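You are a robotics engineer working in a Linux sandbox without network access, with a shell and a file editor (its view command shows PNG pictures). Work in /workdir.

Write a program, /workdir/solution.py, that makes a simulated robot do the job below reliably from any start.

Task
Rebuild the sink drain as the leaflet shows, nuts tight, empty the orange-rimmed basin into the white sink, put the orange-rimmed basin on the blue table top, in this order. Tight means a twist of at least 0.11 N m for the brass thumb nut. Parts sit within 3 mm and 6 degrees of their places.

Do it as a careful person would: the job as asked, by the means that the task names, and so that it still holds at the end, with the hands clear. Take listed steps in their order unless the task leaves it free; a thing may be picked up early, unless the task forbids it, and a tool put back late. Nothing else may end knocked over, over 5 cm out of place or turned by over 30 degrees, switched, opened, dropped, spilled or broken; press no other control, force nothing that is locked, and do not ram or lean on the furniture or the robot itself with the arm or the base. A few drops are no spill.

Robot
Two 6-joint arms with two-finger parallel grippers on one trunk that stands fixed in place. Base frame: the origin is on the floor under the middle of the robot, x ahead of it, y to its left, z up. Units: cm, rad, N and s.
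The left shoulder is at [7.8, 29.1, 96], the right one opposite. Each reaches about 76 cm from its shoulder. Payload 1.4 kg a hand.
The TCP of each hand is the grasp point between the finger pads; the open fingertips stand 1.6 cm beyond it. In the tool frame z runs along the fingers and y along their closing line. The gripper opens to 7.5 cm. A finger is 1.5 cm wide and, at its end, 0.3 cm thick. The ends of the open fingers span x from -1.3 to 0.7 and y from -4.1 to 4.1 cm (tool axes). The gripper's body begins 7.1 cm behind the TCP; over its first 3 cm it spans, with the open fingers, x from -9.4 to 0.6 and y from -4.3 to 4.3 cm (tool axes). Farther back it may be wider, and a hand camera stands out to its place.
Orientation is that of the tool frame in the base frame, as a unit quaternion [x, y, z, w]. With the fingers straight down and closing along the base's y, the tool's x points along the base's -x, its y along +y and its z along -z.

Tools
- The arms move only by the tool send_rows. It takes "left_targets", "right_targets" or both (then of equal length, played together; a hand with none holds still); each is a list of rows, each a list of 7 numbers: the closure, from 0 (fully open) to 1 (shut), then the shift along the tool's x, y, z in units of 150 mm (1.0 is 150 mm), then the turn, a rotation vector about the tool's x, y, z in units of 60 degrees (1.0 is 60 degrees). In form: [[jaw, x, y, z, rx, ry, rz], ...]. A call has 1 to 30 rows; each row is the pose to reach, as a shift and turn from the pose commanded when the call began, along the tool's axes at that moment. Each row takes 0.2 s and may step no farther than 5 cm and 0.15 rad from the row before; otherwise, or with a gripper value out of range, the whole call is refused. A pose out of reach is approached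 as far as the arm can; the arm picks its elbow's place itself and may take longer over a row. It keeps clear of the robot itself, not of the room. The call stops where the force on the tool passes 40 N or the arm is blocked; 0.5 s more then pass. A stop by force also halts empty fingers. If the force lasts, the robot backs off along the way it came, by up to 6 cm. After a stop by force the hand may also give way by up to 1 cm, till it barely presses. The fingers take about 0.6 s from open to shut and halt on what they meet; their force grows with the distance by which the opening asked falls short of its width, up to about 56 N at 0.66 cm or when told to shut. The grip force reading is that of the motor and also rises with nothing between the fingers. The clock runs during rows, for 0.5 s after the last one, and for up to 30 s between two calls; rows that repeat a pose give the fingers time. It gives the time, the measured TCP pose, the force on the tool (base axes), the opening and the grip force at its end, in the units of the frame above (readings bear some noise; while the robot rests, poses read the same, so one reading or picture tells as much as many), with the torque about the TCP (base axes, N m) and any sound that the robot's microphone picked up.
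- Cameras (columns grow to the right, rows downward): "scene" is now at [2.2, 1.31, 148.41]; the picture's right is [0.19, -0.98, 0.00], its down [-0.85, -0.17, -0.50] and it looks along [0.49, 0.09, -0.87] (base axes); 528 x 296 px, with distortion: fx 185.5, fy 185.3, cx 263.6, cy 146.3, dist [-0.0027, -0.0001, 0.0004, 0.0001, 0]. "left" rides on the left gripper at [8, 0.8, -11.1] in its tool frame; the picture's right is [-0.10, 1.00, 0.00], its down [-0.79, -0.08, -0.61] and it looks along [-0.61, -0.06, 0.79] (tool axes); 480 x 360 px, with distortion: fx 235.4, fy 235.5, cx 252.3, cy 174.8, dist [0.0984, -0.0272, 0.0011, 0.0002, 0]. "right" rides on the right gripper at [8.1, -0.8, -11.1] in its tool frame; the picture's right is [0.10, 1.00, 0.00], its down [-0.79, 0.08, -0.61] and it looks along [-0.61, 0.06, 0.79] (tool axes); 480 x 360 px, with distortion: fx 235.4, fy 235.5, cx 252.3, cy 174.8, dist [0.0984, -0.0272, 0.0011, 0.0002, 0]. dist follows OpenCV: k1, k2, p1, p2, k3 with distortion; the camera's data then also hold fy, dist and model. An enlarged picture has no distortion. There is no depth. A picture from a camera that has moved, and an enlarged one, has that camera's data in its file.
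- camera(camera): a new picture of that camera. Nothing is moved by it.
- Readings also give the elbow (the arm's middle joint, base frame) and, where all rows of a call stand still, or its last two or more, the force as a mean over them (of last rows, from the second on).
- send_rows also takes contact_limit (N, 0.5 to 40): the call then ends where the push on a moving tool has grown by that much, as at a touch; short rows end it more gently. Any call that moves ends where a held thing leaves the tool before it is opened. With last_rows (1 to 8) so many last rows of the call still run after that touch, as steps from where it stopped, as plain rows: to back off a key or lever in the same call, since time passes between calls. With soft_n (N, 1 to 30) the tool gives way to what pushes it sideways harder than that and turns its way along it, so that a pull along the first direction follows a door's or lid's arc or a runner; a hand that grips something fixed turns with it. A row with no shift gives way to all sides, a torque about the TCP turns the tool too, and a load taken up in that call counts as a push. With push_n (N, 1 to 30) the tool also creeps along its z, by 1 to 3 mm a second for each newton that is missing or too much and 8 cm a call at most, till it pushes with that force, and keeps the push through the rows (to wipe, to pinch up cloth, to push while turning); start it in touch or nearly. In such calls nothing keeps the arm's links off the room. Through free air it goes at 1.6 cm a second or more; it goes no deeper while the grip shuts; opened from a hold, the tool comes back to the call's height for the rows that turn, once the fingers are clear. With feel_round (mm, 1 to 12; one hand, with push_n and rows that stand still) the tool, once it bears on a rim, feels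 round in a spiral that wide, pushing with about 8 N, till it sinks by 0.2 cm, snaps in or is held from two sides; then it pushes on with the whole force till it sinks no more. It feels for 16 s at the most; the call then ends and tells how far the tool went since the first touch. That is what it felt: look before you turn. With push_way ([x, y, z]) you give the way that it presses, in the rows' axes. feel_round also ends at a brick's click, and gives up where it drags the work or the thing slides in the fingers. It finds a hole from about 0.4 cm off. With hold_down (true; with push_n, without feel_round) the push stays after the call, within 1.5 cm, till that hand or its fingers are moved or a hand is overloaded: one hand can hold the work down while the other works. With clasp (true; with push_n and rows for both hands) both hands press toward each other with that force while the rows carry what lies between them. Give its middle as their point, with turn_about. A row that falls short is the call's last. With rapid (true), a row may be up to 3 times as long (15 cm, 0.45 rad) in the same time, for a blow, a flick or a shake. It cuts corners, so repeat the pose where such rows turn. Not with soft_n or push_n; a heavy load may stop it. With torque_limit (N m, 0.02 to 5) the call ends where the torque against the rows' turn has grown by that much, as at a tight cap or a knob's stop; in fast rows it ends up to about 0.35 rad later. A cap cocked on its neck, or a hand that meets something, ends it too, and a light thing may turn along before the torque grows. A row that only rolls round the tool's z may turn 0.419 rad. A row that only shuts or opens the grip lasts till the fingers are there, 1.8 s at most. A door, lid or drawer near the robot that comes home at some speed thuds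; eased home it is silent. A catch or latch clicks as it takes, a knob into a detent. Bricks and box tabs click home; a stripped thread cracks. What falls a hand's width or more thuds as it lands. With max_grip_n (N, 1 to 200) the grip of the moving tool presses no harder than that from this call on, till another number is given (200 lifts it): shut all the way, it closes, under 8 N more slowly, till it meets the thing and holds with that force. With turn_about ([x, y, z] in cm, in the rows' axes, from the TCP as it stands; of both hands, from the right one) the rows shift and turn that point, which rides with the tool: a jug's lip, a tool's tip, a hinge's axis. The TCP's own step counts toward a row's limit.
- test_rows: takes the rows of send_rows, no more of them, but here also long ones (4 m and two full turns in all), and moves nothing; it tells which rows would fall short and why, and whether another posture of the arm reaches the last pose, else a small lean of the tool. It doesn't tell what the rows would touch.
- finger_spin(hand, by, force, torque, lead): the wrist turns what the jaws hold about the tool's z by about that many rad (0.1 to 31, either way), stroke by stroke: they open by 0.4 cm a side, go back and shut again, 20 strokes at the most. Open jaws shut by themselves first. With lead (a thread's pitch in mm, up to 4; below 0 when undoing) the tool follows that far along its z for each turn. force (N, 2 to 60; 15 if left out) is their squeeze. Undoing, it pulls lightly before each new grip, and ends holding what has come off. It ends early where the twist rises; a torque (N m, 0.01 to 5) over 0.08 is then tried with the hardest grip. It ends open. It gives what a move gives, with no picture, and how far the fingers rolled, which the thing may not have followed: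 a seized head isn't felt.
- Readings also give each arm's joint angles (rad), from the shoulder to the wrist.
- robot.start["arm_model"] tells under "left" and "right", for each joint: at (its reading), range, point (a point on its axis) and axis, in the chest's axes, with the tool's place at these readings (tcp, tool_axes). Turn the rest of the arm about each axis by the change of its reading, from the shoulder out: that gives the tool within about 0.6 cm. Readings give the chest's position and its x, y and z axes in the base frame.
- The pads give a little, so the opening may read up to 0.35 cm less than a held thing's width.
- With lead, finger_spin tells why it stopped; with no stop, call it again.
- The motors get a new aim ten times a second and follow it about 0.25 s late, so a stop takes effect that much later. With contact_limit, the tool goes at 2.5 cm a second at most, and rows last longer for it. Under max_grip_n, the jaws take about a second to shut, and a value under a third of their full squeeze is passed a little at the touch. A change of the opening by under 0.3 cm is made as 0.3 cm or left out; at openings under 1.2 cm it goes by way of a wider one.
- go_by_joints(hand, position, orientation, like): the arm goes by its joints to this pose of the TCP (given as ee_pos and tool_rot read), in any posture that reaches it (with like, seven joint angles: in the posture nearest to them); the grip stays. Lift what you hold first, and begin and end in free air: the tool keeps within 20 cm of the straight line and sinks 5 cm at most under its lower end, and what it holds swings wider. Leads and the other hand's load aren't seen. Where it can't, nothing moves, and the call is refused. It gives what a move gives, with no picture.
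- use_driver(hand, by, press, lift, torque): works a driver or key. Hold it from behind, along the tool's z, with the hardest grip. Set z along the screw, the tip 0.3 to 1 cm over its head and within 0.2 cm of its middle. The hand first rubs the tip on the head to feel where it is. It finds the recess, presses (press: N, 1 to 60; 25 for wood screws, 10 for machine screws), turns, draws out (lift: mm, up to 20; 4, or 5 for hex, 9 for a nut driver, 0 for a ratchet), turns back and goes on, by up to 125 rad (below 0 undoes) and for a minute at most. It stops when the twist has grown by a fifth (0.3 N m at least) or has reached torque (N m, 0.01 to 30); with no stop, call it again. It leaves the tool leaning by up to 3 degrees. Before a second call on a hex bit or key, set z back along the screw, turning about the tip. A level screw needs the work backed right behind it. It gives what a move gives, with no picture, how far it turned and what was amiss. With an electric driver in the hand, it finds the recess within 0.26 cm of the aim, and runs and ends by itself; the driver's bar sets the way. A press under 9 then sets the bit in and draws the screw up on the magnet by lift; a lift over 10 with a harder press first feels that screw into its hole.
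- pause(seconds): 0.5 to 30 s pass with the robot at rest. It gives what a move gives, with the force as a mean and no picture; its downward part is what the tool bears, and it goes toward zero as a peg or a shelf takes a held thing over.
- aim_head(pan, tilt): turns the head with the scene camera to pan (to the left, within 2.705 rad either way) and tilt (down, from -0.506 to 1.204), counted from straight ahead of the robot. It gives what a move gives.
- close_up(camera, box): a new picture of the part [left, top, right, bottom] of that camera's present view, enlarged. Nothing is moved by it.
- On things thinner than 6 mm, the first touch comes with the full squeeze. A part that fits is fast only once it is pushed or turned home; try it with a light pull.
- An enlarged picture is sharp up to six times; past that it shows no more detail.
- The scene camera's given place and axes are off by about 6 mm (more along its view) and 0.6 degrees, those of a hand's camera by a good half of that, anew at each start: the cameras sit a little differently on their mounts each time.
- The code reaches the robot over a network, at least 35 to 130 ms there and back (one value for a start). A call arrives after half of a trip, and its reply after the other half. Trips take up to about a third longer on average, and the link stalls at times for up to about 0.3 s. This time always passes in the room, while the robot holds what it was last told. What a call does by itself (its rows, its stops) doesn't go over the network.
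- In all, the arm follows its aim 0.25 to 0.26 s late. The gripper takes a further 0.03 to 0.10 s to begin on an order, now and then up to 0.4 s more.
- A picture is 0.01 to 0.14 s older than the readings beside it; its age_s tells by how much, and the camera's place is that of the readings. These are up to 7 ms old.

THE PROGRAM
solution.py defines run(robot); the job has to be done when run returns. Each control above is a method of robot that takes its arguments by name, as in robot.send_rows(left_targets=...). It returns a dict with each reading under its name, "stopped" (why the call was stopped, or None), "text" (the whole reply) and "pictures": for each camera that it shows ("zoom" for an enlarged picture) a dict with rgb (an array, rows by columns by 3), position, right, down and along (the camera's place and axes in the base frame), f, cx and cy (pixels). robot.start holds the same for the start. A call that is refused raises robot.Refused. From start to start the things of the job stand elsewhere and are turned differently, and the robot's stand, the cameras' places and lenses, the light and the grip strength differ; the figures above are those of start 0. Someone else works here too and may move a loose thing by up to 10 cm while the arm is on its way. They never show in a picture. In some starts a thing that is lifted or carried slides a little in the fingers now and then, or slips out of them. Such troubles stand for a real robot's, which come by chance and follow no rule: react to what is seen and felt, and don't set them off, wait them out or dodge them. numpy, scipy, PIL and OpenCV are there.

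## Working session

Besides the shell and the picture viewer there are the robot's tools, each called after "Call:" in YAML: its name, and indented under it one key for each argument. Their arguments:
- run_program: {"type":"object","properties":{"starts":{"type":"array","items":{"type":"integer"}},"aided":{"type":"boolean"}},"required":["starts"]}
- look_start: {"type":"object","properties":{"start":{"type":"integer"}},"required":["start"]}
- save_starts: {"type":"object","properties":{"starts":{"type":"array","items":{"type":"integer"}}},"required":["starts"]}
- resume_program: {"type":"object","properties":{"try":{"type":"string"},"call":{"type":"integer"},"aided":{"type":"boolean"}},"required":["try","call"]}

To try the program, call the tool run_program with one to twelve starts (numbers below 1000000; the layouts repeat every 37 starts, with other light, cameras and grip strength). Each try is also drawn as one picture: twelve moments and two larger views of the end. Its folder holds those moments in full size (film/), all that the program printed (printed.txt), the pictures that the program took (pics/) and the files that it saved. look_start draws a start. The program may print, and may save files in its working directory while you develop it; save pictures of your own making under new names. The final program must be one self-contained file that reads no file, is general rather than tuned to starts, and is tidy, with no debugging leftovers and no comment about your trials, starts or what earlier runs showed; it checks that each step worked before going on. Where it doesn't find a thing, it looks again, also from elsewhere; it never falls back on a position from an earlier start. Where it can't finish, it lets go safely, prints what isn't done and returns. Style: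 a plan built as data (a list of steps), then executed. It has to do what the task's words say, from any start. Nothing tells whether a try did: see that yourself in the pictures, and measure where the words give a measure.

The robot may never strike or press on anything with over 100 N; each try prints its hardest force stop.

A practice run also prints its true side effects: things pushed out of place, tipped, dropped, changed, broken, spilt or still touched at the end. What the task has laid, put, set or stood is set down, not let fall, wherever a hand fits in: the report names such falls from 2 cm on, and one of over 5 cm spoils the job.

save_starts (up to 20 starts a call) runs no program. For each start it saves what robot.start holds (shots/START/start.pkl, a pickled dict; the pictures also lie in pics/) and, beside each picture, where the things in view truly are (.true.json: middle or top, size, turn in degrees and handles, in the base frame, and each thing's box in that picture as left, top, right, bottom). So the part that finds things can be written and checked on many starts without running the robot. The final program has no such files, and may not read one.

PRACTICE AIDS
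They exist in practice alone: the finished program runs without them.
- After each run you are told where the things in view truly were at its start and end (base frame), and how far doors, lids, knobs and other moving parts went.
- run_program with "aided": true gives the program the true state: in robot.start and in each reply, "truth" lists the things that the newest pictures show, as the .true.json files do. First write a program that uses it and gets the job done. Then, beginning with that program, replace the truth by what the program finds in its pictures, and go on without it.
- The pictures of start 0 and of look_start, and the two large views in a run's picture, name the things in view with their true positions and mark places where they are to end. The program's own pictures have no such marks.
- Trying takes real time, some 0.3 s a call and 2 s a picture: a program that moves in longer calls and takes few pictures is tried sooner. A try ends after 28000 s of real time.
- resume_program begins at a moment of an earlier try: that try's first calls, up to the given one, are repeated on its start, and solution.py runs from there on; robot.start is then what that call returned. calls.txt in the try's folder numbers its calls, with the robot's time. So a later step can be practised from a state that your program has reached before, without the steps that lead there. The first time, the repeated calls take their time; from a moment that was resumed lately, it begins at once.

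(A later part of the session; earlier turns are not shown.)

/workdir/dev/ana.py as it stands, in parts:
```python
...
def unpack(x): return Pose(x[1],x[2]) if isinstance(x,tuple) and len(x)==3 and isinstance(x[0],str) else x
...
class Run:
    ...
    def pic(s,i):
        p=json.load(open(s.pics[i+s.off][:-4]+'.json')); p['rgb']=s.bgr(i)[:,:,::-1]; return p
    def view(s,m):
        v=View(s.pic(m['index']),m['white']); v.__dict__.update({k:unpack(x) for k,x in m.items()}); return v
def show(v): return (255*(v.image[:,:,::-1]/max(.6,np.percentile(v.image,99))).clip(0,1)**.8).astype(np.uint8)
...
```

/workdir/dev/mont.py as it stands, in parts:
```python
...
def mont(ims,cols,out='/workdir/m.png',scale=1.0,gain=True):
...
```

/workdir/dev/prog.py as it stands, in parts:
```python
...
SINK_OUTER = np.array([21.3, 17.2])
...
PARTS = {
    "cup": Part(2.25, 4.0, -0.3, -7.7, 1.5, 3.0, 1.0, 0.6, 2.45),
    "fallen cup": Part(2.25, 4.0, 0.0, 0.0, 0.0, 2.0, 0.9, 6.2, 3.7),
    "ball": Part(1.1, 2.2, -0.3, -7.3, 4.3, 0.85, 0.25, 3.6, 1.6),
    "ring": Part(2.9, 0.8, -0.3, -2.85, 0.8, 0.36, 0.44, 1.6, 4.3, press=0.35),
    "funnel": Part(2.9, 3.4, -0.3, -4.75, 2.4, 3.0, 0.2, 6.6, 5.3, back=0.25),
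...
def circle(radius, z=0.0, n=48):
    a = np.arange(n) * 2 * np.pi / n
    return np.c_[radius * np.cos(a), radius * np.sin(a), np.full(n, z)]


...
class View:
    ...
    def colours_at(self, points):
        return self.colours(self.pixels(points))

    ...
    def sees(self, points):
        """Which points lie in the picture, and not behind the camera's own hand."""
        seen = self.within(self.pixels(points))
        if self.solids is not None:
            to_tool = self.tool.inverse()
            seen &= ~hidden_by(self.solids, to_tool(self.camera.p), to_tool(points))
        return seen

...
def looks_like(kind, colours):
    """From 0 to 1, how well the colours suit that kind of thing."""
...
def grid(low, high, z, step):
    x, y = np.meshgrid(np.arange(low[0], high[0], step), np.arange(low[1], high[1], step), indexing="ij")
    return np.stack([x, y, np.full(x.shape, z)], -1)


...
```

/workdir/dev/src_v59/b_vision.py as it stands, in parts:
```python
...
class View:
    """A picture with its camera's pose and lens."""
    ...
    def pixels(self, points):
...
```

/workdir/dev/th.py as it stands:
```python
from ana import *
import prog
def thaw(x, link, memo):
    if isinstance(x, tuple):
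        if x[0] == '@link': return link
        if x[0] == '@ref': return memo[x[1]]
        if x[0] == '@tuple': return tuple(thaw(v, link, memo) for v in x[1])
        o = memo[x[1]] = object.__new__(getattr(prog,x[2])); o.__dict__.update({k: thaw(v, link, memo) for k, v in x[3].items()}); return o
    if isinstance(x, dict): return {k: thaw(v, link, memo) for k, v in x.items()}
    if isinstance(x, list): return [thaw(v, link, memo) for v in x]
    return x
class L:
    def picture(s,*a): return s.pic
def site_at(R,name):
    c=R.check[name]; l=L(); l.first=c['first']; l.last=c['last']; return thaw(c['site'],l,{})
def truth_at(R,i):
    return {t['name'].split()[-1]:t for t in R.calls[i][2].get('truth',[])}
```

```bash
cd /workdir/dev; for s in 98 172 209; do echo == $s; grep -v "fit#" ../runs/060_start$s/lines.txt | grep -E "draw_nearer|DRAG|TROUBLE|laid_on" | sed 's/nut\[[^]]*\] y[-0-9.]* t[0-9]* //' | cut -c1-190 | awk 'NR<=200' | grep -E "DRAG|draw|TROUBLE" | sed 's/q \[[^]]*\]//' | head -50; done
```

```text
== 98
[229 346s p53] TROUBLE the funnel is not seen in the fingers funnel[52.  -4.9 69.5] y-79.0 t1
[237 352s p55] TROUBLE the funnel is not seen in the fingers funnel[51.9 -4.9 69.4] y-79.0 t1
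[245 364s p56] TROUBLE the funnel needs another grip funnel[43.3 -9.8 68.5] y-100.0 t0
[441 805s p92] > draw_nearer  nut 0
[453 831s p94] DRAG True tip [75.57 11.28 74.5 ] want [75.51 11.43 74.67] F [ 1.7  0.2 -0.1]  nut2[76.9  8.9 74.7] y-86.0 t0
[464 844s p97] DRAG True tip [75.43 11.74 74.5 ] want [75.5  12.09 74.69] F [ 2.   0.1 -0.4]  nut2[76.2  9.  74.7] y-85.0 t0
[475 857s p100] DRAG True tip [75.32 12.24 74.5 ] want [75.46 12.93 74.72] F [-1.3 -0.2 -0.2]  nut2[75.7  9.1 74.7] y-84.0 t0
[486 870s p103] DRAG True tip [75.5  13.18 74.49] want [75.47 13.45 74.69] F [ 1.6 -1.3 -0.1]  nut2[75.1 10.3 74.8] y-118.0 t90
[498 883s p107] DRAG True tip [73.92 14.36 74.46] want [74.05 14.69 74.69] F [ 3.5 -0.8 -0.5]  nut2[76.2 10.5 74.8] y58.0 t90
[510 896s p111] DRAG True tip [73.68 14.4  74.47] want [73.78 14.79 74.69] F [ 1.5 -1.2 -0.4]  nut2[76.  10.3 74.8] y62.0 t90
[522 910s p115] DRAG True tip [73.7  14.31 74.5 ] want [73.67 14.75 74.69] F [ 1.3 -1.  -1. ]  nut2[76.  10.  74.8] y64.0 t90
[534 924s p119] DRAG True tip [73.71 14.36 74.47] want [73.64 14.74 74.69] F [ 2.  -1.  -0.8]  nut2[76.2  9.7 74.8] y59.0 t90
[546 937s p123] DRAG True tip [74.08 14.15 74.47] want [74.08 14.6  74.69] F [ 0.6 -0.9 -0.3]  nut2[75.9  9.1 74.8] y68.0 t90
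[558 951s p127] DRAG True tip [74.6  13.97 74.47] want [74.57 14.47 74.69] F [ 2.2 -1.4  0.4]  nut2[76.1  8.8 74.8] y144.0 t90
[570 964s p131] DRAG True tip [74.51 13.81 74.45] want [74.54 14.48 74.69] F [ 0.5 -0.6 -0.4]  nut2[76.1  8.8 74.8] y144.0 t90
[582 978s p135] DRAG True tip [74.66 13.97 74.46] want [74.54 14.46 74.69] F [ 1.3 -0.6 -0.7]  nut2[76.1  8.8 74.8] y142.0 t90
[594 992s p139] DRAG True tip [74.61 14.01 74.49] want [74.62 14.45 74.69] F [ 1.1 -0.3 -0.3]  nut2[76.2  8.7 74.8] y141.0 t90
[606 1006s p143] DRAG True tip [75.56 13.4  74.5 ] want [75.55 14.23 74.69] F [ 1.1 -2.2  0.3]  nut2[76.5  9.1 74.8] y77.0 t90
[618 1019s p147] DRAG True tip [75.47 13.14 74.49] want [75.5  13.95 74.69] F [ 1.4 -0.6 -0.2]  nut2[76.3  8.8 74.8] y79.0 t90
[630 1032s p151] DRAG True tip [75.48 13.06 74.45] want [75.47 13.92 74.69] F [ 0.6 -1.9  0.1]  nut2[76.4  8.5 74.8] y78.0 t90
[642 1046s p155] DRAG True tip [75.52 12.57 74.5 ] want [75.55 13.36 74.69] F [ 0.2 -1.8 -0.7]  nut2[76.1  8.2 74.8] y79.0 t90
[654 1060s p159] DRAG True tip [75.43 12.23 74.48] want [75.46 13.28 74.69] F [ 0.5 -1.7  0.5]  nut2[75.9  7.8 74.8] y76.0 t90
[666 1073s p163] DRAG True tip [75.53 12.71 74.48] want [75.5  13.23 74.69] F [-0.9 -0.9 -0.6]  nut2[75.8  7.5 74.8] y74.0 t90
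[678 1087s p167] DRAG True tip [75.44 12.09 74.5 ] want [75.48 12.95 74.69] F [ 1.6 -0.6 -0.1]  nut2[75.8  7.2 74.8] y74.0 t90
[680 1091s p168] < draw_nearer = None (6.0s) nut2[75.8  7.2 74.8] y74.0 t90
[680 1091s p168] TROUBLE the nut stood too far away nut2[75.8  7.2 74.8] y74.0 t90
[684 1098s p170] > draw_nearer  nut 0
[697 1123s p173] DRAG True tip [75.66 10.76 74.54] want [75.46 10.85 74.5 ] F [-0.1 -0.6 -0.1]  nut2[76.1  8.4 74.8] y76.0 t90
[709 1136s p177] DRAG True tip [75.64 12.53 74.33] want [75.5  12.75 74.5 ] F [ 0.5 -1.   0. ]  nut2[76.6  9.7 74.8] y-103.0 t90
[721 1149s p181] DRAG True tip [75.46 13.21 74.24] want [75.54 13.67 74.5 ] F [ 1.3 -0.4 -1. ]  nut2[76.7 10.4 74.8] y-104.0 t90
[733 1162s p185] DRAG True tip [75.64 13.5  74.24] want [75.52 13.92 74.5 ] F [ 1.4 -0.1 -0.5]  nut2[76.9 11.  74.8] y-104.0 t90
[745 1176s p189] DRAG True tip [75.12 13.79 74.25] want [75.08 14.45 74.5 ] F [ 1.6 -1.2 -0.3]  nut2[77.1 11.  74.8] y-104.0 t90
[757 1189s p193] DRAG True tip [75.04 13.96 74.29] want [75.03 14.33 74.5 ] F [1.9 0.4 0.3]  nut2[77.2 11.  74.8] y-105.0 t90
[769 1202s p197] DRAG True tip [75.17 13.79 74.22] want [75.14 14.36 74.5 ] F [-1.   0.   1.6]  nut2[77.5 11.  74.8] y-106.0 t90
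[781 1216s p201] DRAG True tip [76.01 12.06 75.81] want [75.43 12.52 74.5 ] F [ 2.7 -1.  -0.4]  nut2[75.1 11.4 74.8] y-107.0 t90
[793 1229s p205] DRAG True tip [75.94 13.31 75.41] want [75.49 14.1  74.5 ] F [-0.6 -0.6  0.7]  nut2[74.9 13.2 75.1] y-81.0 t61
[805 1242s p209] DRAG True tip [72.   14.75 75.72] want [71.16 15.2  74.5 ] F [ 2.9 -0.5  0.8]  nut2[71.5 14.5 74.8] y-118.0 t90
[817 1255s p213] DRAG True tip [68.81 15.67 75.61] want [67.61 16.1  74.5 ] F [ 2.2 -1.1  1.4]  nut2[68.2 15.3 74.8] y-119.0 t90
[829 1267s p217] DRAG True tip [64.94 16.44 75.67] want [63.67 16.94 74.5 ] F [ 1.4 -0.1  1.7]  nut2[64.4 16.1 74.8] y-117.0 t90
[841 1279s p221] DRAG True tip [60.89 17.44 75.56] want [59.68 17.77 74.5 ] F [ 1.7 -0.5  1.3]  nut2[60.3 17.4 74.8] y-118.0 t90
[846 1284s p224] < draw_nearer = None (4.4s) nut2[59.6 17.5 74.8] y-118.0 t90
[846 1284s p224] TROUBLE the nut stood too far away nut2[59.6 17.5 74.8] y-118.0 t90
[876 1334s p230] TROUBLE the nut does not stand where it was seen nut2[38.9 31.3 74.7] y-9.0 t0
== 172
[384 698s p84] > draw_nearer  nut 0
[396 724s p86] DRAG True tip [75.11 11.07 74.59] want [75.02 11.34 74.63] F [ 1.3 -0.3  0. ]  nut2[76.8  9.  74.7] y-85.0 t0
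[407 737s p89] DRAG True tip [75.06 11.68 74.57] want [75.06 12.28 74.63] F [ 0.7 -1.   0. ]  nut2[76.3  9.1 74.7] y-85.0 t0
[419 749s p93] DRAG True tip [74.52 13.31 74.55] want [74.42 14.14 74.63] F [ 1.  -1.2 -0.7]  nut2[76.2  9.  74.7] y-84.0 t0
[431 762s p97] DRAG True tip [74.31 13.43 74.59] want [74.26 14.21 74.63] F [ 1.7 -0.7  0.1]  nut2[76.4  8.9 74.7] y-85.0 t0
[443 775s p101] DRAG True tip [74.67 13.17 74.57] want [74.57 14.06 74.63] F [ 1.7 -1.1  0.2]  nut2[76.5  8.8 74.7] y-85.0 t0
[455 788s p105] DRAG True tip [74.61 13.21 74.56] want [74.58 14.04 74.63] F [-0.3 -0.6  0.5]  nut2[76.5  8.8 74.7] y-85.0 t0
[467 801s p109] DRAG True tip [74.67 13.33 74.57] want [74.57 14.08 74.63] F [ 2.6 -1.2 -1. ]  nut2[76.6  8.7 74.7] y-86.0 t0
[479 814s p113] DRAG True tip [74.75 13.12 74.55] want [74.77 14.03 74.63] F [ 1.4 -0.5  0.3]  nut2[76.6  8.7 74.7] y-86.0 t0
[491 828s p117] DRAG True tip [75.   12.97 74.58] want [75.01 13.97 74.63] F [ 1.1 -1.9  0. ]  nut2[76.7  8.7 74.7] y-87.0 t0
[503 841s p121] DRAG True tip [75.04 12.64 74.59] want [75.04 13.79 74.63] F [ 1.5 -0.9  0.3]  nut2[76.9  8.5 74.7] y-88.0 t0
[515 854s p125] DRAG True tip [75.05 12.84 74.58] want [75.09 13.81 74.63] F [ 1.7 -1.3 -0.1]  nut2[76.9  8.5 74.7] y-88.0 t0
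[527 868s p129] DRAG True tip [75.01 12.35 74.68] want [75.01 13.31 74.63] F [ 5.4 -2.2 -2.3]  nut2[76.8  8.5 74.7] y-87.0 t0
[539 880s p133] DRAG True tip [74.97 12.16 74.56] want [75.   13.17 74.63] F [ 1.4 -1.2  1.6]  nut2[76.8  8.4 74.7] y-87.0 t0
[551 894s p137] DRAG True tip [75.   12.12 74.58] want [75.02 13.13 74.63] F [ 0.8 -2.1  0.6]  nut2[76.8  8.4 74.7] y-87.0 t0
[563 906s p141] DRAG True tip [75.01 12.22 74.65] want [75.06 13.08 74.63] F [ 6.1 -3.  -2.4]  nut2[76.9  8.4 74.7] y-87.0 t0
[575 920s p145] DRAG True tip [75.05 12.28 74.58] want [75.05 13.25 74.63] F [ 0.5 -1.9  0.1]  nut2[76.8  8.3 74.7] y-87.0 t0
[587 932s p149] DRAG True tip [75.01 12.16 74.59] want [75.02 13.06 74.63] F [ 1.2 -1.5  0.3]  nut2[76.8  8.3 74.7] y-87.0 t0
[598 946s p152] DRAG True tip [75.01 11.06 74.6 ] want [75.04 11.77 74.7 ] F [ 1.3 -1.6  0.3]  nut2[76.3  8.4 74.7] y-86.0 t0
[609 959s p155] DRAG True tip [75.04 11.45 74.59] want [75.03 11.89 74.62] F [ 0.9 -2.3 -0.6]  nut2[75.7  8.5 74.7] y-85.0 t0
[620 972s p158] DRAG True tip [75.14 12.66 74.57] want [75.   12.76 74.57] F [-1.6  0.3  0.3]  nut2[74.9 10.1 74.8] y119.0 t90
[622 975s p159] < draw_nearer = None (5.7s) nut2[74.9 10.1 74.8] y119.0 t90
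[622 975s p159] TROUBLE the nut stood too far away nut2[74.9 10.1 74.8] y119.0 t90
[626 983s p161] > draw_nearer  nut 0
[639 1007s p164] DRAG True tip [74.91 13.88 75.4 ] want [74.13 14.18 74.5 ] F [ 3.5 -0.7  0.2]  nut2[73.7 12.1 74.9] y27.0 t90
[651 1020s p168] DRAG True tip [71.04 15.02 74.51] want [70.64 14.74 74.5 ] F [ 0.9 -0.3  1.7]  nut2[72.2 13.  74.7] y103.0 t180
[662 1032s p171] DRAG True tip [69.57 14.53 75.57] want [68.63 14.89 74.67] F [ 0.7 -1.   0.7]  nut2[69.1 13.5 74.7] y101.0 t180
[674 1044s p175] DRAG True tip [65.6  15.15 75.54] want [64.54 15.46 74.67] F [1.8 0.4 0.4]  nut2[65.2 14.1 74.7] y100.0 t180
[686 1056s p179] DRAG True tip [61.56 15.39 75.58] want [60.46 15.68 74.67] F [ 1.9 -0.5  0.5]  nut2[61.1 14.7 74.7] y102.0 t180
[691 1061s p182] < draw_nearer = None (1.7s) 
[691 1061s p182] TROUBLE the nut stood too far away 
[742 1142s p190] TROUBLE the nut does not stand where it was seen nut2[38.7 27.9 74.7] y8.0 t0
== 209
[229 359s p50] TROUBLE the ring needs another grip ring[42.1 -4.8 67.2] y-149.0 t0
[457 856s p94] > draw_nearer  nut 0
[469 883s p96] DRAG True tip [75.13 10.57 75.39] want [74.55 10.56 74.59] F [ 1.1 -0.3 -0.5]  nut2[76.5  9.  74.7] y-85.0 t0
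[480 896s p99] DRAG True tip [74.56 11.35 74.48] want [74.54 11.63 74.67] F [ 0.3  0.  -0.6]  nut2[75.6  9.2 74.7] y-85.0 t0
[491 910s p102] DRAG True tip [74.6  12.36 74.48] want [74.56 12.73 74.64] F [ 1.3 -0.6  0.1]  nut2[75.   9.1 74.7] y-83.0 t0
[502 924s p105] DRAG True tip [74.63 13.28 74.59] want [74.56 13.32 74.66] F [ 2.   0.  -1.2]  nut2[74.6 11.  74.8] y95.0 t90
[514 937s p109] DRAG True tip [73.32 14.05 75.55] want [72.67 14.26 74.66] F [ 2.1 -0.6  0.7]  nut2[73.6 12.3 75.1] y59.0 t110
[526 951s p113] DRAG True tip [73.19 13.95 75.32] want [72.64 14.25 74.66] F [ 2.1 -0.2  0.7]  nut2[72.4 13.2 74.9] y47.0 t90
[538 964s p117] DRAG True tip [69.01 14.16 75.78] want [68.02 14.69 74.66] F [ 0.8 -1.   0. ]  nut2[69.1 14.  74.8] y49.0 t90
[550 978s p121] DRAG True tip [65.14 15.04 75.66] want [63.97 15.31 74.66] F [1.3 0.5 0.8]  nut2[65.1 14.7 74.8] y51.0 t90
[562 991s p125] DRAG True tip [61.33 15.22 75.85] want [59.93 15.55 74.66] F [ 0.2 -1.3  1.4]  nut2[61.5 15.4 74.8] y51.0 t90
[567 996s p128] < draw_nearer = None (2.7s) nut2[60.5 15.8 74.8] y52.0 t90
[567 996s p128] TROUBLE the nut stood too far away nut2[60.5 15.8 74.8] y52.0 t90
[598 1053s p134] TROUBLE the nut does not stand where it was seen nut2[38.7 31.2 74.7] y81.0 t0
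```

```bash
cd /workdir/dev; awk '/> draw_nearer/{f=1} f' ../runs/060_start172/lines.txt | grep -v "creep\|spot_near" | sed 's/nut\[[^]]*\] y[-0-9.]* t[0-9]* //' | cut -c1-170 | head -48; cat mm.py; python3 mm.py 4 0.7 060.172:85,88,91,92,95,96,99,100
```

```text
[384 698s p84] > draw_nearer  nut 0
[384 698s p84] < laid_on  L nut [76.03  9.05 74.  ] (1.40 -1.40) = (P[75.22  9.29 76.5 ] t2.09 1.40)  nut2[77.3  8.8 74.7] y-86.0 t0
      fit#122 p85 nut at [76.95  9.73 74.13] d [-0.17  0.24  0.13] tilt [-0.6 -0.3] sup 1.00 seen 1.00 err 0.00
[388 714s p85] < sight_part  L nut P[76.98  8.76 74.  ] t0.00 1.00 = P[76.95  9.73 74.13] t0.01  nut2[77.3  8.8 74.7] y-86.0 t0
[388 714s p85] < laid_on  L nut [76.95  9.73 74.13] (1.40) = (P[76.11  9.97 76.56] t2.04 1.40)  nut2[77.3  8.8 74.7] y-86.0 t0
[396 724s p86] DRAG True tip [75.11 11.07 74.59] want [75.02 11.34 74.63] F [ 1.3 -0.3  0. ] q [ 0.35  1.42  0.95 -0.36  1.61 -1.4 ] nut2[76.8  9.  74.7] y-85.0 t0
      fit#123 p88 nut at [76.37  9.95 74.13] d [ 0.85 -1.03 -0.  ] tilt [ 0.  -0.5] sup 1.00 seen 1.00 err 0.00
[399 726s p88] < sight_part  L nut P[74.49 11.49 74.13] t0.00 1.00 = P[76.37  9.95 74.13] t0.01  nut2[76.8  9.  74.7] y-85.0 t0
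[399 726s p88] < laid_on  L nut [76.37  9.95 74.13] (1.40) = (P[75.56 10.18 76.62] t2.09 1.40)  nut2[76.8  9.  74.7] y-85.0 t0
[407 737s p89] DRAG True tip [75.06 11.68 74.57] want [75.06 12.28 74.63] F [ 0.7 -1.   0. ] q [ 0.34  1.41  0.93 -0.29  1.6  -1.41] nut2[76.3  9.1 74.7] y-85.0 t0
      fit#124 p91 nut at [75.13 10.98 74.16] d [ 0.03 -0.08  0.03] tilt [-0.8 -0.7] sup 0.43 seen 1.00 err 0.00
      fit#125 p91 nut at [75.59 10.35 73.78] d [ 0.49 -0.72 -0.34] tilt [ 1.  -0.4] sup 0.49 seen 1.00 err 0.00
      fit#126 p91 nut at [75.13 11.07 74.16] d [0.04 0.01 0.03] tilt [ 14.8 -20.1] sup 0.56 seen 1.00 err 0.00
[410 738s p91] < sight_part  L nut P[74.53 12.43 74.13] t0.00 1.00 = None  nut2[76.3  9.1 74.7] y-85.0 t0
[411 738s p92] < laid_on  L nut [75.11 11.06 74.13] (1.40) = (P[74.34 11.27 76.69] t2.14 1.40)  nut2[76.3  9.1 74.7] y-85.0 t0
[419 749s p93] DRAG True tip [74.52 13.31 74.55] want [74.42 14.14 74.63] F [ 1.  -1.2 -0.7] q [ 0.31  1.36  0.99 -0.25  1.58 -1.41] nut2[76.2  9.  74.7] y-84.0 t0
      fit#127 p95 nut at [75.01 11.29 74.13] d [0. 0. 0.] tilt [0. 0.] sup 0.00 seen 0.00 err 0.00
      fit#128 p95 nut at [75.83 10.1  74.1 ] d [ 0.82 -1.2  -0.02] tilt [-0.2  0.3] sup 1.00 seen 0.21 err 0.00
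      fit#129 p95 nut at [75.03 10.77 74.73] d [ 0.02 -0.52  0.6 ] tilt [10.1  9.6] sup 0.61 seen 0.21 err 0.00
[422 751s p95] < sight_part  L nut P[73.89 14.29 74.13] t0.00 1.00 = None  nut2[76.2  9.  74.7] y-84.0 t0
[423 751s p96] < laid_on  L nut [75.07 11.18 74.13] (1.40) = (P[74.3  11.39 76.69] t2.14 1.40)  nut2[76.2  9.  74.7] y-84.0 t0
[431 762s p97] DRAG True tip [74.31 13.43 74.59] want [74.26 14.21 74.63] F [ 1.7 -0.7  0.1] q [ 0.31  1.35  1.01 -0.26  1.58 -1.41] nut2[76.4  8.9 74.7] y-85.0 t0
      fit#130 p99 nut at [75.54 10.6  73.73] d [ 0.49 -0.66 -0.4 ] tilt [ 1.  -0.7] sup 0.57 seen 0.75 err 0.00
      fit#131 p99 nut at [75.81 10.24 72.93] d [ 0.75 -1.02 -1.19] tilt [-0.6  0.7] sup 0.65 seen 1.00 err 0.00
[434 764s p99] < sight_part  L nut P[73.72 14.36 74.13] t0.00 1.00 = None  nut2[76.4  8.9 74.7] y-85.0 t0
[435 764s p100] < laid_on  L nut [75.25 11.01 74.13] (1.40) = (P[74.48 11.22 76.69] t2.14 1.40)  nut2[76.4  8.9 74.7] y-85.0 t0
[443 775s p101] DRAG True tip [74.67 13.17 74.57] want [74.57 14.06 74.63] F [ 1.7 -1.1  0.2] q [ 0.31  1.37  0.97 -0.24  1.58 -1.41] nut2[76.5  8.8 74.7] y-85.0 t0
      fit#132 p103 nut at [75.65 10.43 74.47] d [ 0.46 -0.72  0.34] tilt [-0.7  0.3] sup 1.00 seen 0.21 err 0.00
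      fit#133 p103 nut at [75.89 10.06 74.22] d [ 0.7  -1.09  0.09] tilt [-0.3  0.2] sup 1.00 seen 0.21 err 0.00
      fit#134 p103 nut at [75.51 10.6  74.65] d [ 0.32 -0.55  0.53] tilt [-2.7  4.8] sup 1.00 seen 0.20 err 0.00
[446 777s p103] < sight_part  L nut P[74.04 14.2  74.13] t0.00 1.00 = None  nut2[76.5  8.8 74.7] y-85.0 t0
[447 777s p104] < laid_on  L nut [75.27 11.   74.13] (1.40) = (P[74.5  11.21 76.69] t2.14 1.40)  nut2[76.5  8.8 74.7] y-85.0 t0
[455 788s p105] DRAG True tip [74.61 13.21 74.56] want [74.58 14.04 74.63] F [-0.3 -0.6  0.5] q [ 0.31  1.36  0.98 -0.24  1.58 -1.41] nut2[76.5  8.8 74.7] y-85.0 t0
      fit#135 p107 nut at [75.62 11.   74.7 ] d [ 0.4  -0.15  0.57] tilt [-0.1 -0.3] sup 0.28 seen 0.21 err 0.00
      fit#136 p107 nut at [75.96 10.05 74.23] d [ 0.74 -1.11  0.1 ] tilt [-0.2  0.1] sup 1.00 seen 0.21 err 0.00
      fit#137 p107 nut at [75.38 10.74 74.78] d [ 0.16 -0.42  0.65] tilt [1.1 5.5] sup 0.67 seen 0.21 err 0.00
[458 790s p107] < sight_part  L nut P[74.05 14.19 74.13] t0.00 1.00 = None  nut2[76.5  8.8 74.7] y-85.0 t0
[459 790s p108] < laid_on  L nut [75.31 10.99 74.13] (1.40) = (P[74.54 11.2  76.69] t2.14 1.40)  nut2[76.5  8.8 74.7] y-85.0 t0
[467 801s p109] DRAG True tip [74.67 13.33 74.57] want [74.57 14.08 74.63] F [ 2.6 -1.2 -1. ] q [ 0.31  1.36  0.97 -0.24  1.58 -1.41] nut2[76.6  8.7 74.7] y-86.0 t0
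      fit#138 p111 nut at [75.75 10.42 74.55] d [ 0.51 -0.7   0.42] tilt [-0.9  0.2] sup 0.89 seen 0.21 err 0.00
      fit#139 p111 nut at [76.07  9.93 74.21] d [ 0.83 -1.19  0.09] tilt [-0.5  0. ] sup 1.00 seen 0.21 err 0.00
      fit#140 p111 nut at [75.57 10.61 74.77] d [ 0.32 -0.51  0.64] tilt [-1.9  6.2] sup 0.89 seen 0.21 err 0.00
[470 803s p111] < sight_part  L nut P[74.04 14.22 74.13] t0.00 1.00 = None  nut2[76.6  8.7 74.7] y-86.0 t0
[471 803s p112] < laid_on  L nut [75.41 10.87 74.13] (1.40) = (P[74.64 11.08 76.69] t2.14 1.40)  nut2[76.6  8.7 74.7] y-86.0 t0
[479 814s p113] DRAG True tip [74.75 13.12 74.55] want [74.77 14.03 74.63] F [ 1.4 -0.5  0.3] q [ 0.31  1.37  0.96 -0.23  1.57 -1.41] nut2[76.6  8.7 74.7] y-86.0 t0
      fit#141 p115 nut at [75.16 11.03 74.09] d [-0.18 -0.05 -0.04] tilt [0.  0.4] sup 0.48 seen 0.62 err 0.00
      fit#142 p115 nut at [75.65 11.24 74.31] d [0.31 0.16 0.18] tilt [0.1 0. ] sup 0.21 seen 0.35 err 0.00
      fit#143 p115 nut at [75.5  11.15 74.22] d [0.16 0.07 0.09] tilt [6.3 0.7] sup 0.20 seen 0.36 err 0.00
# mm.py cols scale RUN.START:i,j ...
from ana import *
ims=[]
for a in sys.argv[3:]:
    r,idx=a.split(':'); R=Run(r)
    for i in map(int,idx.split(',')):
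        F=[f for f in R.fits if f['view']['index']==i]
        if F:
            v=R.view(F[-1]['view']); im=show(v); best={}
            for f in F:
                if f['kind'] not in best or f['support']>best[f['kind']]['support']: best[f['kind']]=f
            for f in best.values(): draw(R.view(f['view']),f['kind'],unpack(f['pose']),im,None,(0,0,255) if f['support']>.6 else (255,0,255))
        else: im=show(View(R.pic(i)))
        cv2.putText(im,'%s:%d'%(r,i),(3,22),0,0.7,(0,255,0),2); ims.append(im)
mont(ims,int(sys.argv[1]),scale=float(sys.argv[2]),gain=False)
```

View /workdir/m.png

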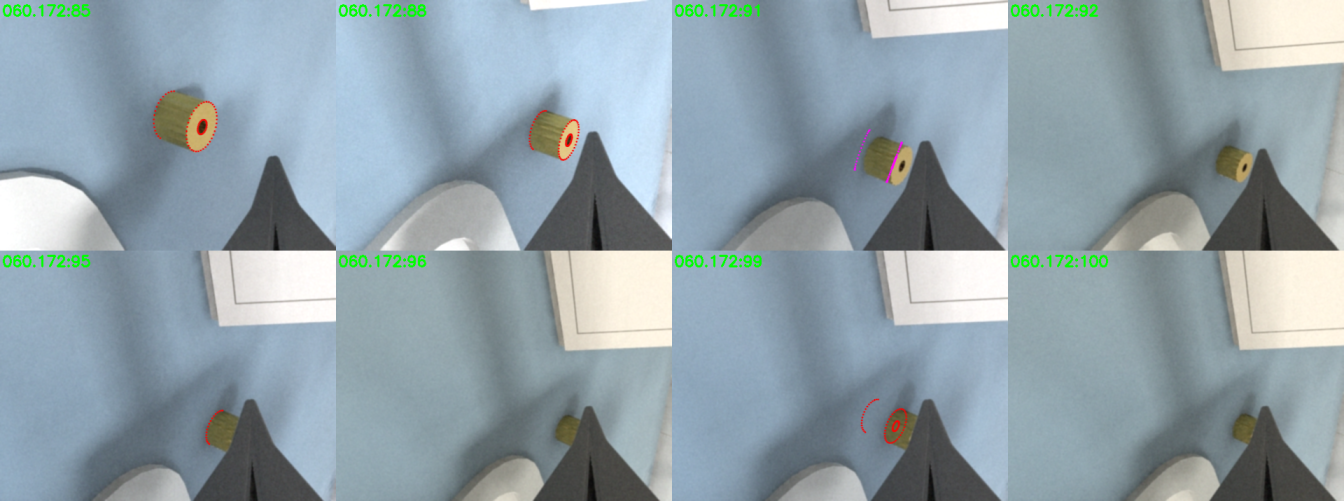

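```bash
cd /workdir/dev; sed -n 60,100p src/b_vision.py; sed -n 255,300p src/b_vision.py; cat > j6.py <<'E'
from th import *
R=Run('60.172')
ims=[]
def ortho(v,lo,hi,z,s=40):
    xs=np.arange(lo[0],hi[0],1/s); ys=np.arange(lo[1],hi[1],1/s)
    P=np.stack(list(np.meshgrid(xs[::-1],ys[::-1],indexing='ij'))+[np.full((len(xs),len(ys)),z)],-1)
    uv=v.pixels(P.reshape(-1,3)).reshape(len(xs),len(ys),2).astype(np.float32)
    im=cv2.remap(show(v),uv[...,0],uv[...,1],cv2.INTER_LINEAR)
    def px(p): return (int((hi[1]-p[1])*s),int((hi[0]-p[0])*s))
    return im,px
site=site_at(R,'10'); c=site.drain[:2]+SINK_OUTER
cands=[f for f in R.fits if f['view']['index'] in (88,91,95)]
seen=set()
for f in cands:
    if f['view']['index'] in seen: continue
    seen.add(f['view']['index']); v=R.view(f['view']); im,px=ortho(v,c-7,c+4,74.4)
    for r,col in ((2,(0,0,255)),(3,(0,255,0)),(4,(255,0,0)),(5,(0,255,255))):
        for a in np.linspace(0,np.pi/2,20): cv2.circle(im,px(c-r+r*np.array([np.cos(a),np.sin(a)])),1,col,-1)
    ims.append(im)
# head picture
i=R.check['10']['call']; k=[f for f in R.fits if f['kind']=='basin' and f['call']>i][0]['view']['index']+1
v=View(R.pic(k),site.white); im,px=ortho(v,c-7,c+4,74.4)
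for r,col in ((2,(0,0,255)),(3,(0,255,0)),(4,(255,0,0)),(5,(0,255,255))):
    for a in np.linspace(0,np.pi/2,20): cv2.circle(im,px(c-r+r*np.array([np.cos(a),np.sin(a)])),1,col,-1)
ims.append(im)
mont(ims,4,scale=0.8,gain=False)
E
python3 j6.py
```

```text
        size = np.array([self.width, self.height], float)
        low, high = np.clip(pixels.min(0), 0, size), np.clip(pixels.max(0), 0, size)
        half = size / 2 * np.clip(((high - low) / size).max(), 1 / zoom, 1)
        middle = np.clip((low + high) / 2, half, size - half)
        return [float(x) for x in np.r_[middle - half, middle + half]]


def hue(colours):
    """Redness and blueness against green, and brightness, of white-balanced colours."""
    red, green, blue = colours[..., 0], colours[..., 1], colours[..., 2]
    return np.log(red / green), np.log(blue / green), (red + green + blue) / 3


def looks_like(kind, colours):
    """From 0 to 1, how well the colours suit that kind of thing."""
    red, blue, bright = hue(colours)
    if kind == "cup":
        return ramp(red, -0.33, -0.55) * ramp(blue, 0.25, 0.1)
    if kind == "funnel":
        return ramp(blue, 0.3, 0.45)
    if kind == "sieve":
        return ramp(blue, -0.35, -0.6) * ramp(red, 0.6, 0.45)
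    if kind == "nut":
        return ramp(blue, -0.12, -0.3) * ramp(red, 0.6, 0.45)
    if kind in ("ball", "basin"):
        return ramp(red, 0.3, 0.55)
    if kind == "grate":
        cream = ramp(blue, -0.02, -0.07) * ramp(blue, -0.45, -0.3) * ramp(np.abs(red), 0.2, 0.12)
        return cream * ramp(bright, 0.25, 0.4)
    if kind == "ring":
        return ramp(bright, 0.34, 0.22) * ramp(np.abs(red), 0.35, 0.22) * ramp(np.abs(blue), 0.35, 0.22)
    return ramp(np.abs(red), 0.22, 0.14) * ramp(np.abs(blue), 0.22, 0.14)


# ------------------------------------------------------------------ fitting round things to a picture

@dataclass(frozen=True)
class Rim:
    """A circle of a thing; its own surface lies inside (1) or outside (-1) of it."""
    radius: float
    z: float

# the height at which a thing shows its colour, between which radii, and from where on it must not
PATCHES = {"cup": (2.6, 0, 1.7, 3.7), "ball": (1.1, 0, 0.8, 1.7), "ring": (0.5, 2.4, 2.9, 3.5),
           "funnel": (3.0, 0, 2.5, 3.9), "sieve": (1.4, 1.9, 2.7, 3.5), "grate": (0.3, 3.5, 4.5, 5.2),
           "nut": (0.9, 0, 0.7, 1.5), "basin": (11.3, 13.3, 14.1, 16.5)}


def grid(low, high, z, step):
    x, y = np.meshgrid(np.arange(low[0], high[0], step), np.arange(low[1], high[1], step), indexing="ij")
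    return np.stack([x, y, np.full(x.shape, z)], -1)


def patch_scores(view, kind, places):
    """For each place of a grid, up to 1, how well the picture shows such a thing standing there."""
    z, inner, outer, beyond = PATCHES[kind]
    step = places[1, 0, 0] - places[0, 0, 0]
    seen = view.sees(places.reshape(-1, 3) + z * UP).reshape(places.shape[:2]).astype(np.float32)
    colours = view.colours_at(places + z * UP)
    like = looks_like(kind, colours)
    if kind == "ring":
        red, _, bright = hue(colours)
        around, share = (cv2.GaussianBlur(values, (0, 0), 1.5 / step) for values in (np.log(bright) * seen, seen))
        like = ramp(around / (share + 1e-6) - np.log(bright), 0.1, 0.4) * ramp(np.abs(red), 0.45, 0.3)
    steps = np.arange(-int((beyond + 0.7) / step), int((beyond + 0.7) / step) + 1) * step
    radius = np.hypot(*np.meshgrid(steps, steps))

    def mean(low, high, least):
        kernel = ((radius >= low) & (radius <= high)).astype(np.float32)
        total, count = (cv2.filter2D(values.astype(np.float32), -1, kernel, borderType=cv2.BORDER_CONSTANT)
                        for values in (like * seen, seen))
        return total / np.maximum(count, least * kernel.sum())

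    scores = mean(inner, outer, 0.6) - 2 * mean(beyond, beyond + 0.7, 0.3)
    return scores - 2 * mean(0, 1.7, 0.3) if kind == "ring" else scores


def best_patch(places, scores):
    """The middle of the best-scoring patch, and its score."""
    best = np.unravel_index(scores.argmax(), scores.shape)
    weights = np.clip(scores - scores[best] + 0.1, 0, None) * (level_distance(places, places[best]) < 1.5)
    return np.tensordot(weights, places, 2) / weights.sum(), float(scores[best])


def find_leaflet(view, drain):
    """The line x = a y + b on which the white leaflet stands behind the parts, or None."""
    places = grid(drain[:2] + (8, 20), drain[:2] + (34, 44), TABLE_Z, 0.25)[:, ::4]
```

View /workdir/m.png

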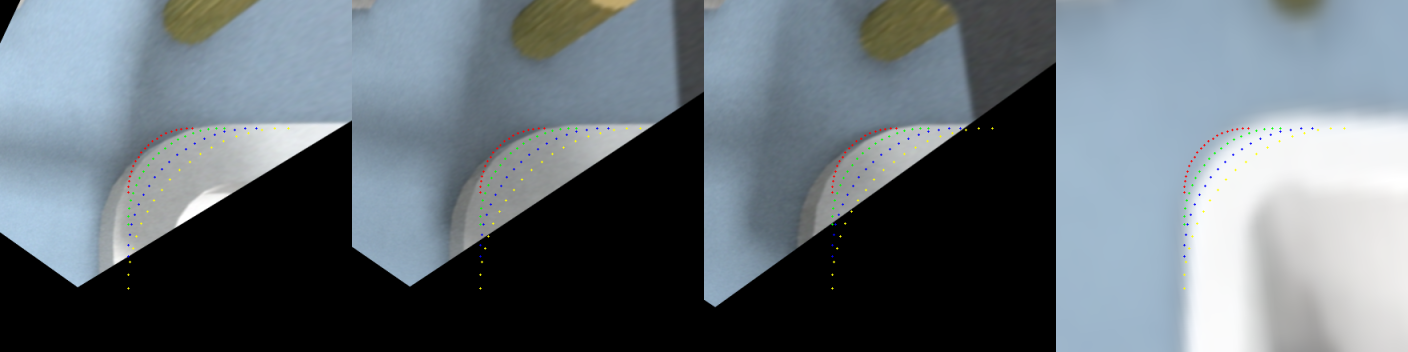

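```bash
cd /workdir/dev; cat > j7.py <<'E'
from th import *
def spot_of(view, kind, foot):
    places = grid(foot[:2] - 6, foot[:2] + 6, foot[2] + PARTS[kind].height / 2, 0.1).reshape(-1, 3)
    weights = looks_like(kind, view.colours_at(places)) * view.sees(places)
    return np.r_[weights @ places[:, :2] / weights.sum(), weights.sum()]
for r in ('59.24','59.61','59.98','59.135','60.98','60.172','60.209'):
    R=Run(r); done=set(); out=[]
    site=site_at(R,'10'); off=site.drain-[51.9,-5,67]
    for f in R.fits:
        p=unpack(f['pose']).p
        if f['kind']=='nut' and p[0]>62 and f['view']['index'] not in done:
            done.add(f['view']['index']); v=R.view(f['view'])
            T=[t for t in R.calls[f['call']-1][2].get('truth',[]) if 'nut' in t['name'] and t['centre'][2]>70]
            if not T: continue
            s=spot_of(v,'nut',np.r_[p[:2],74.0]); t=np.array(T[0]['centre'])+off
            if len(out)<9: out.append('%s/%s t%d w%d'%((s[:2]-t[:2]).round(1),(p[:2]-t[:2]).round(1) if f['support']>.9 else '-',T[0]['tilt'],s[2]))
    print(r,*out,sep=' | ')
E
python3 j7.py
```

```text
59.24 | [0.2 0.1]/[0.  0.1] t0 w721 | [0.2 0.5]/[0.  0.5] t0 w806 | [0.2 0.5]/[0.1 0.5] t0 w697 | [0.1 0.4]/[-0.   0.4] t0 w654 | [0.2 0.5]/[0.  0.4] t0 w653 | [0.  0.5]/[-0.1  0.4] t0 w584 | [-0.1  0.4]/[-0.2  0.3] t0 w531 | [-0.1  0.3]/[-0.1  0.3] t0 w512 | [-0.1  0.3]/[-0.2  0.2] t0 w512
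59.61 | [0.5 0.5]/[0.2 0.8] t0 w628 | [0.6 0.2]/[0.2 0.7] t0 w752 | [0.4 0.3]/- t0 w709 | [0.5 0.3]/[0.2 0.8] t0 w689 | [0.4 0.3]/[0.1 0.7] t0 w659 | [0.4 0.4]/[0.1 0.7] t0 w617 | [0.4 0.4]/[0.2 0.8] t0 w553 | [0.2 0.1]/[0.  0.4] t0 w536 | [0.2 0. ]/[0.  0.4] t0 w508
59.98 | [0.6 0.3]/[0.3 0.6] t0 w614 | [0.7 0. ]/[0.3 0.6] t0 w739 | [0.5 0.2]/[0.2 0.6] t0 w665 | [0.4 0.4]/[0.2 0.6] t0 w587 | [0.4 0.5]/[0.3 0.6] t0 w547 | [0.3 0.4]/[0.2 0.6] t0 w542 | [0.4 0.1]/[0.2 0.4] t0 w594 | [0.5 0.2]/[0.3 0.5] t0 w593 | [0.4 0.2]/[0.1 0.4] t0 w545
59.135 | [0.5 0.5]/[0.3 0.8] t0 w628 | [0.6 0.2]/[0.2 0.7] t0 w779 | [0.5 0.3]/[0.2 0.8] t0 w763 | [0.5 0.2]/- t0 w724 | [0.4 0.4]/[0.2 0.7] t0 w669 | [0.4 0.3]/[0.1 0.7] t0 w626 | [0.4 0.6]/[0.1 0.7] t0 w524 | [0.3 0.3]/[0.1 0.7] t0 w566 | [0.2 0.2]/[0.  0.4] t0 w509
60.98 | [0.5 0.3]/[0.3 0.7] t0 w604 | [0.5 0.3]/[0.2 0.7] t0 w718 | [0.5 0.1]/[0.1 0.6] t0 w751 | [0.4 0.4]/[0.2 0.6] t0 w631 | [0.6 0. ]/- t90 w703 | [0.4 0.9]/- t90 w282 | [-0.3  1.2]/- t90 w182 | [0.8 0.4]/- t90 w192 | [0.5 0.6]/- t90 w146
60.172 | [0.5 0.5]/[0.3 0.8] t0 w621 | [0.5 0.4]/[0.2 0.9] t0 w776 | [0.4 0.5]/- t0 w711 | [-0.2  1.6]/- t0 w334 | [-0.2  1.5]/- t0 w339 | [-0.3  1.6]/[-0.2  1.5] t0 w341 | [-0.3  1.7]/- t0 w302 | [-0.3  1.6]/- t0 w311 | [-0.3  1.7]/- t0 w291
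60.209 | [0.6 0.3]/[0.4 0.5] t0 w612 | [0.8 0.1]/[0.4 0.5] t0 w769 | [0.7 0.1]/[0.4 0.6] t0 w714 | [0.4 0.4]/[0.3 0.6] t0 w576 | [0.6 0. ]/- t90 w685 | [0.4 0.2]/- t90 w543 | [0.5 0. ]/- t90 w582 | [ 0.4 -0. ]/- t90 w536 | [ 0.4 -0.2]/- t90 w511
```

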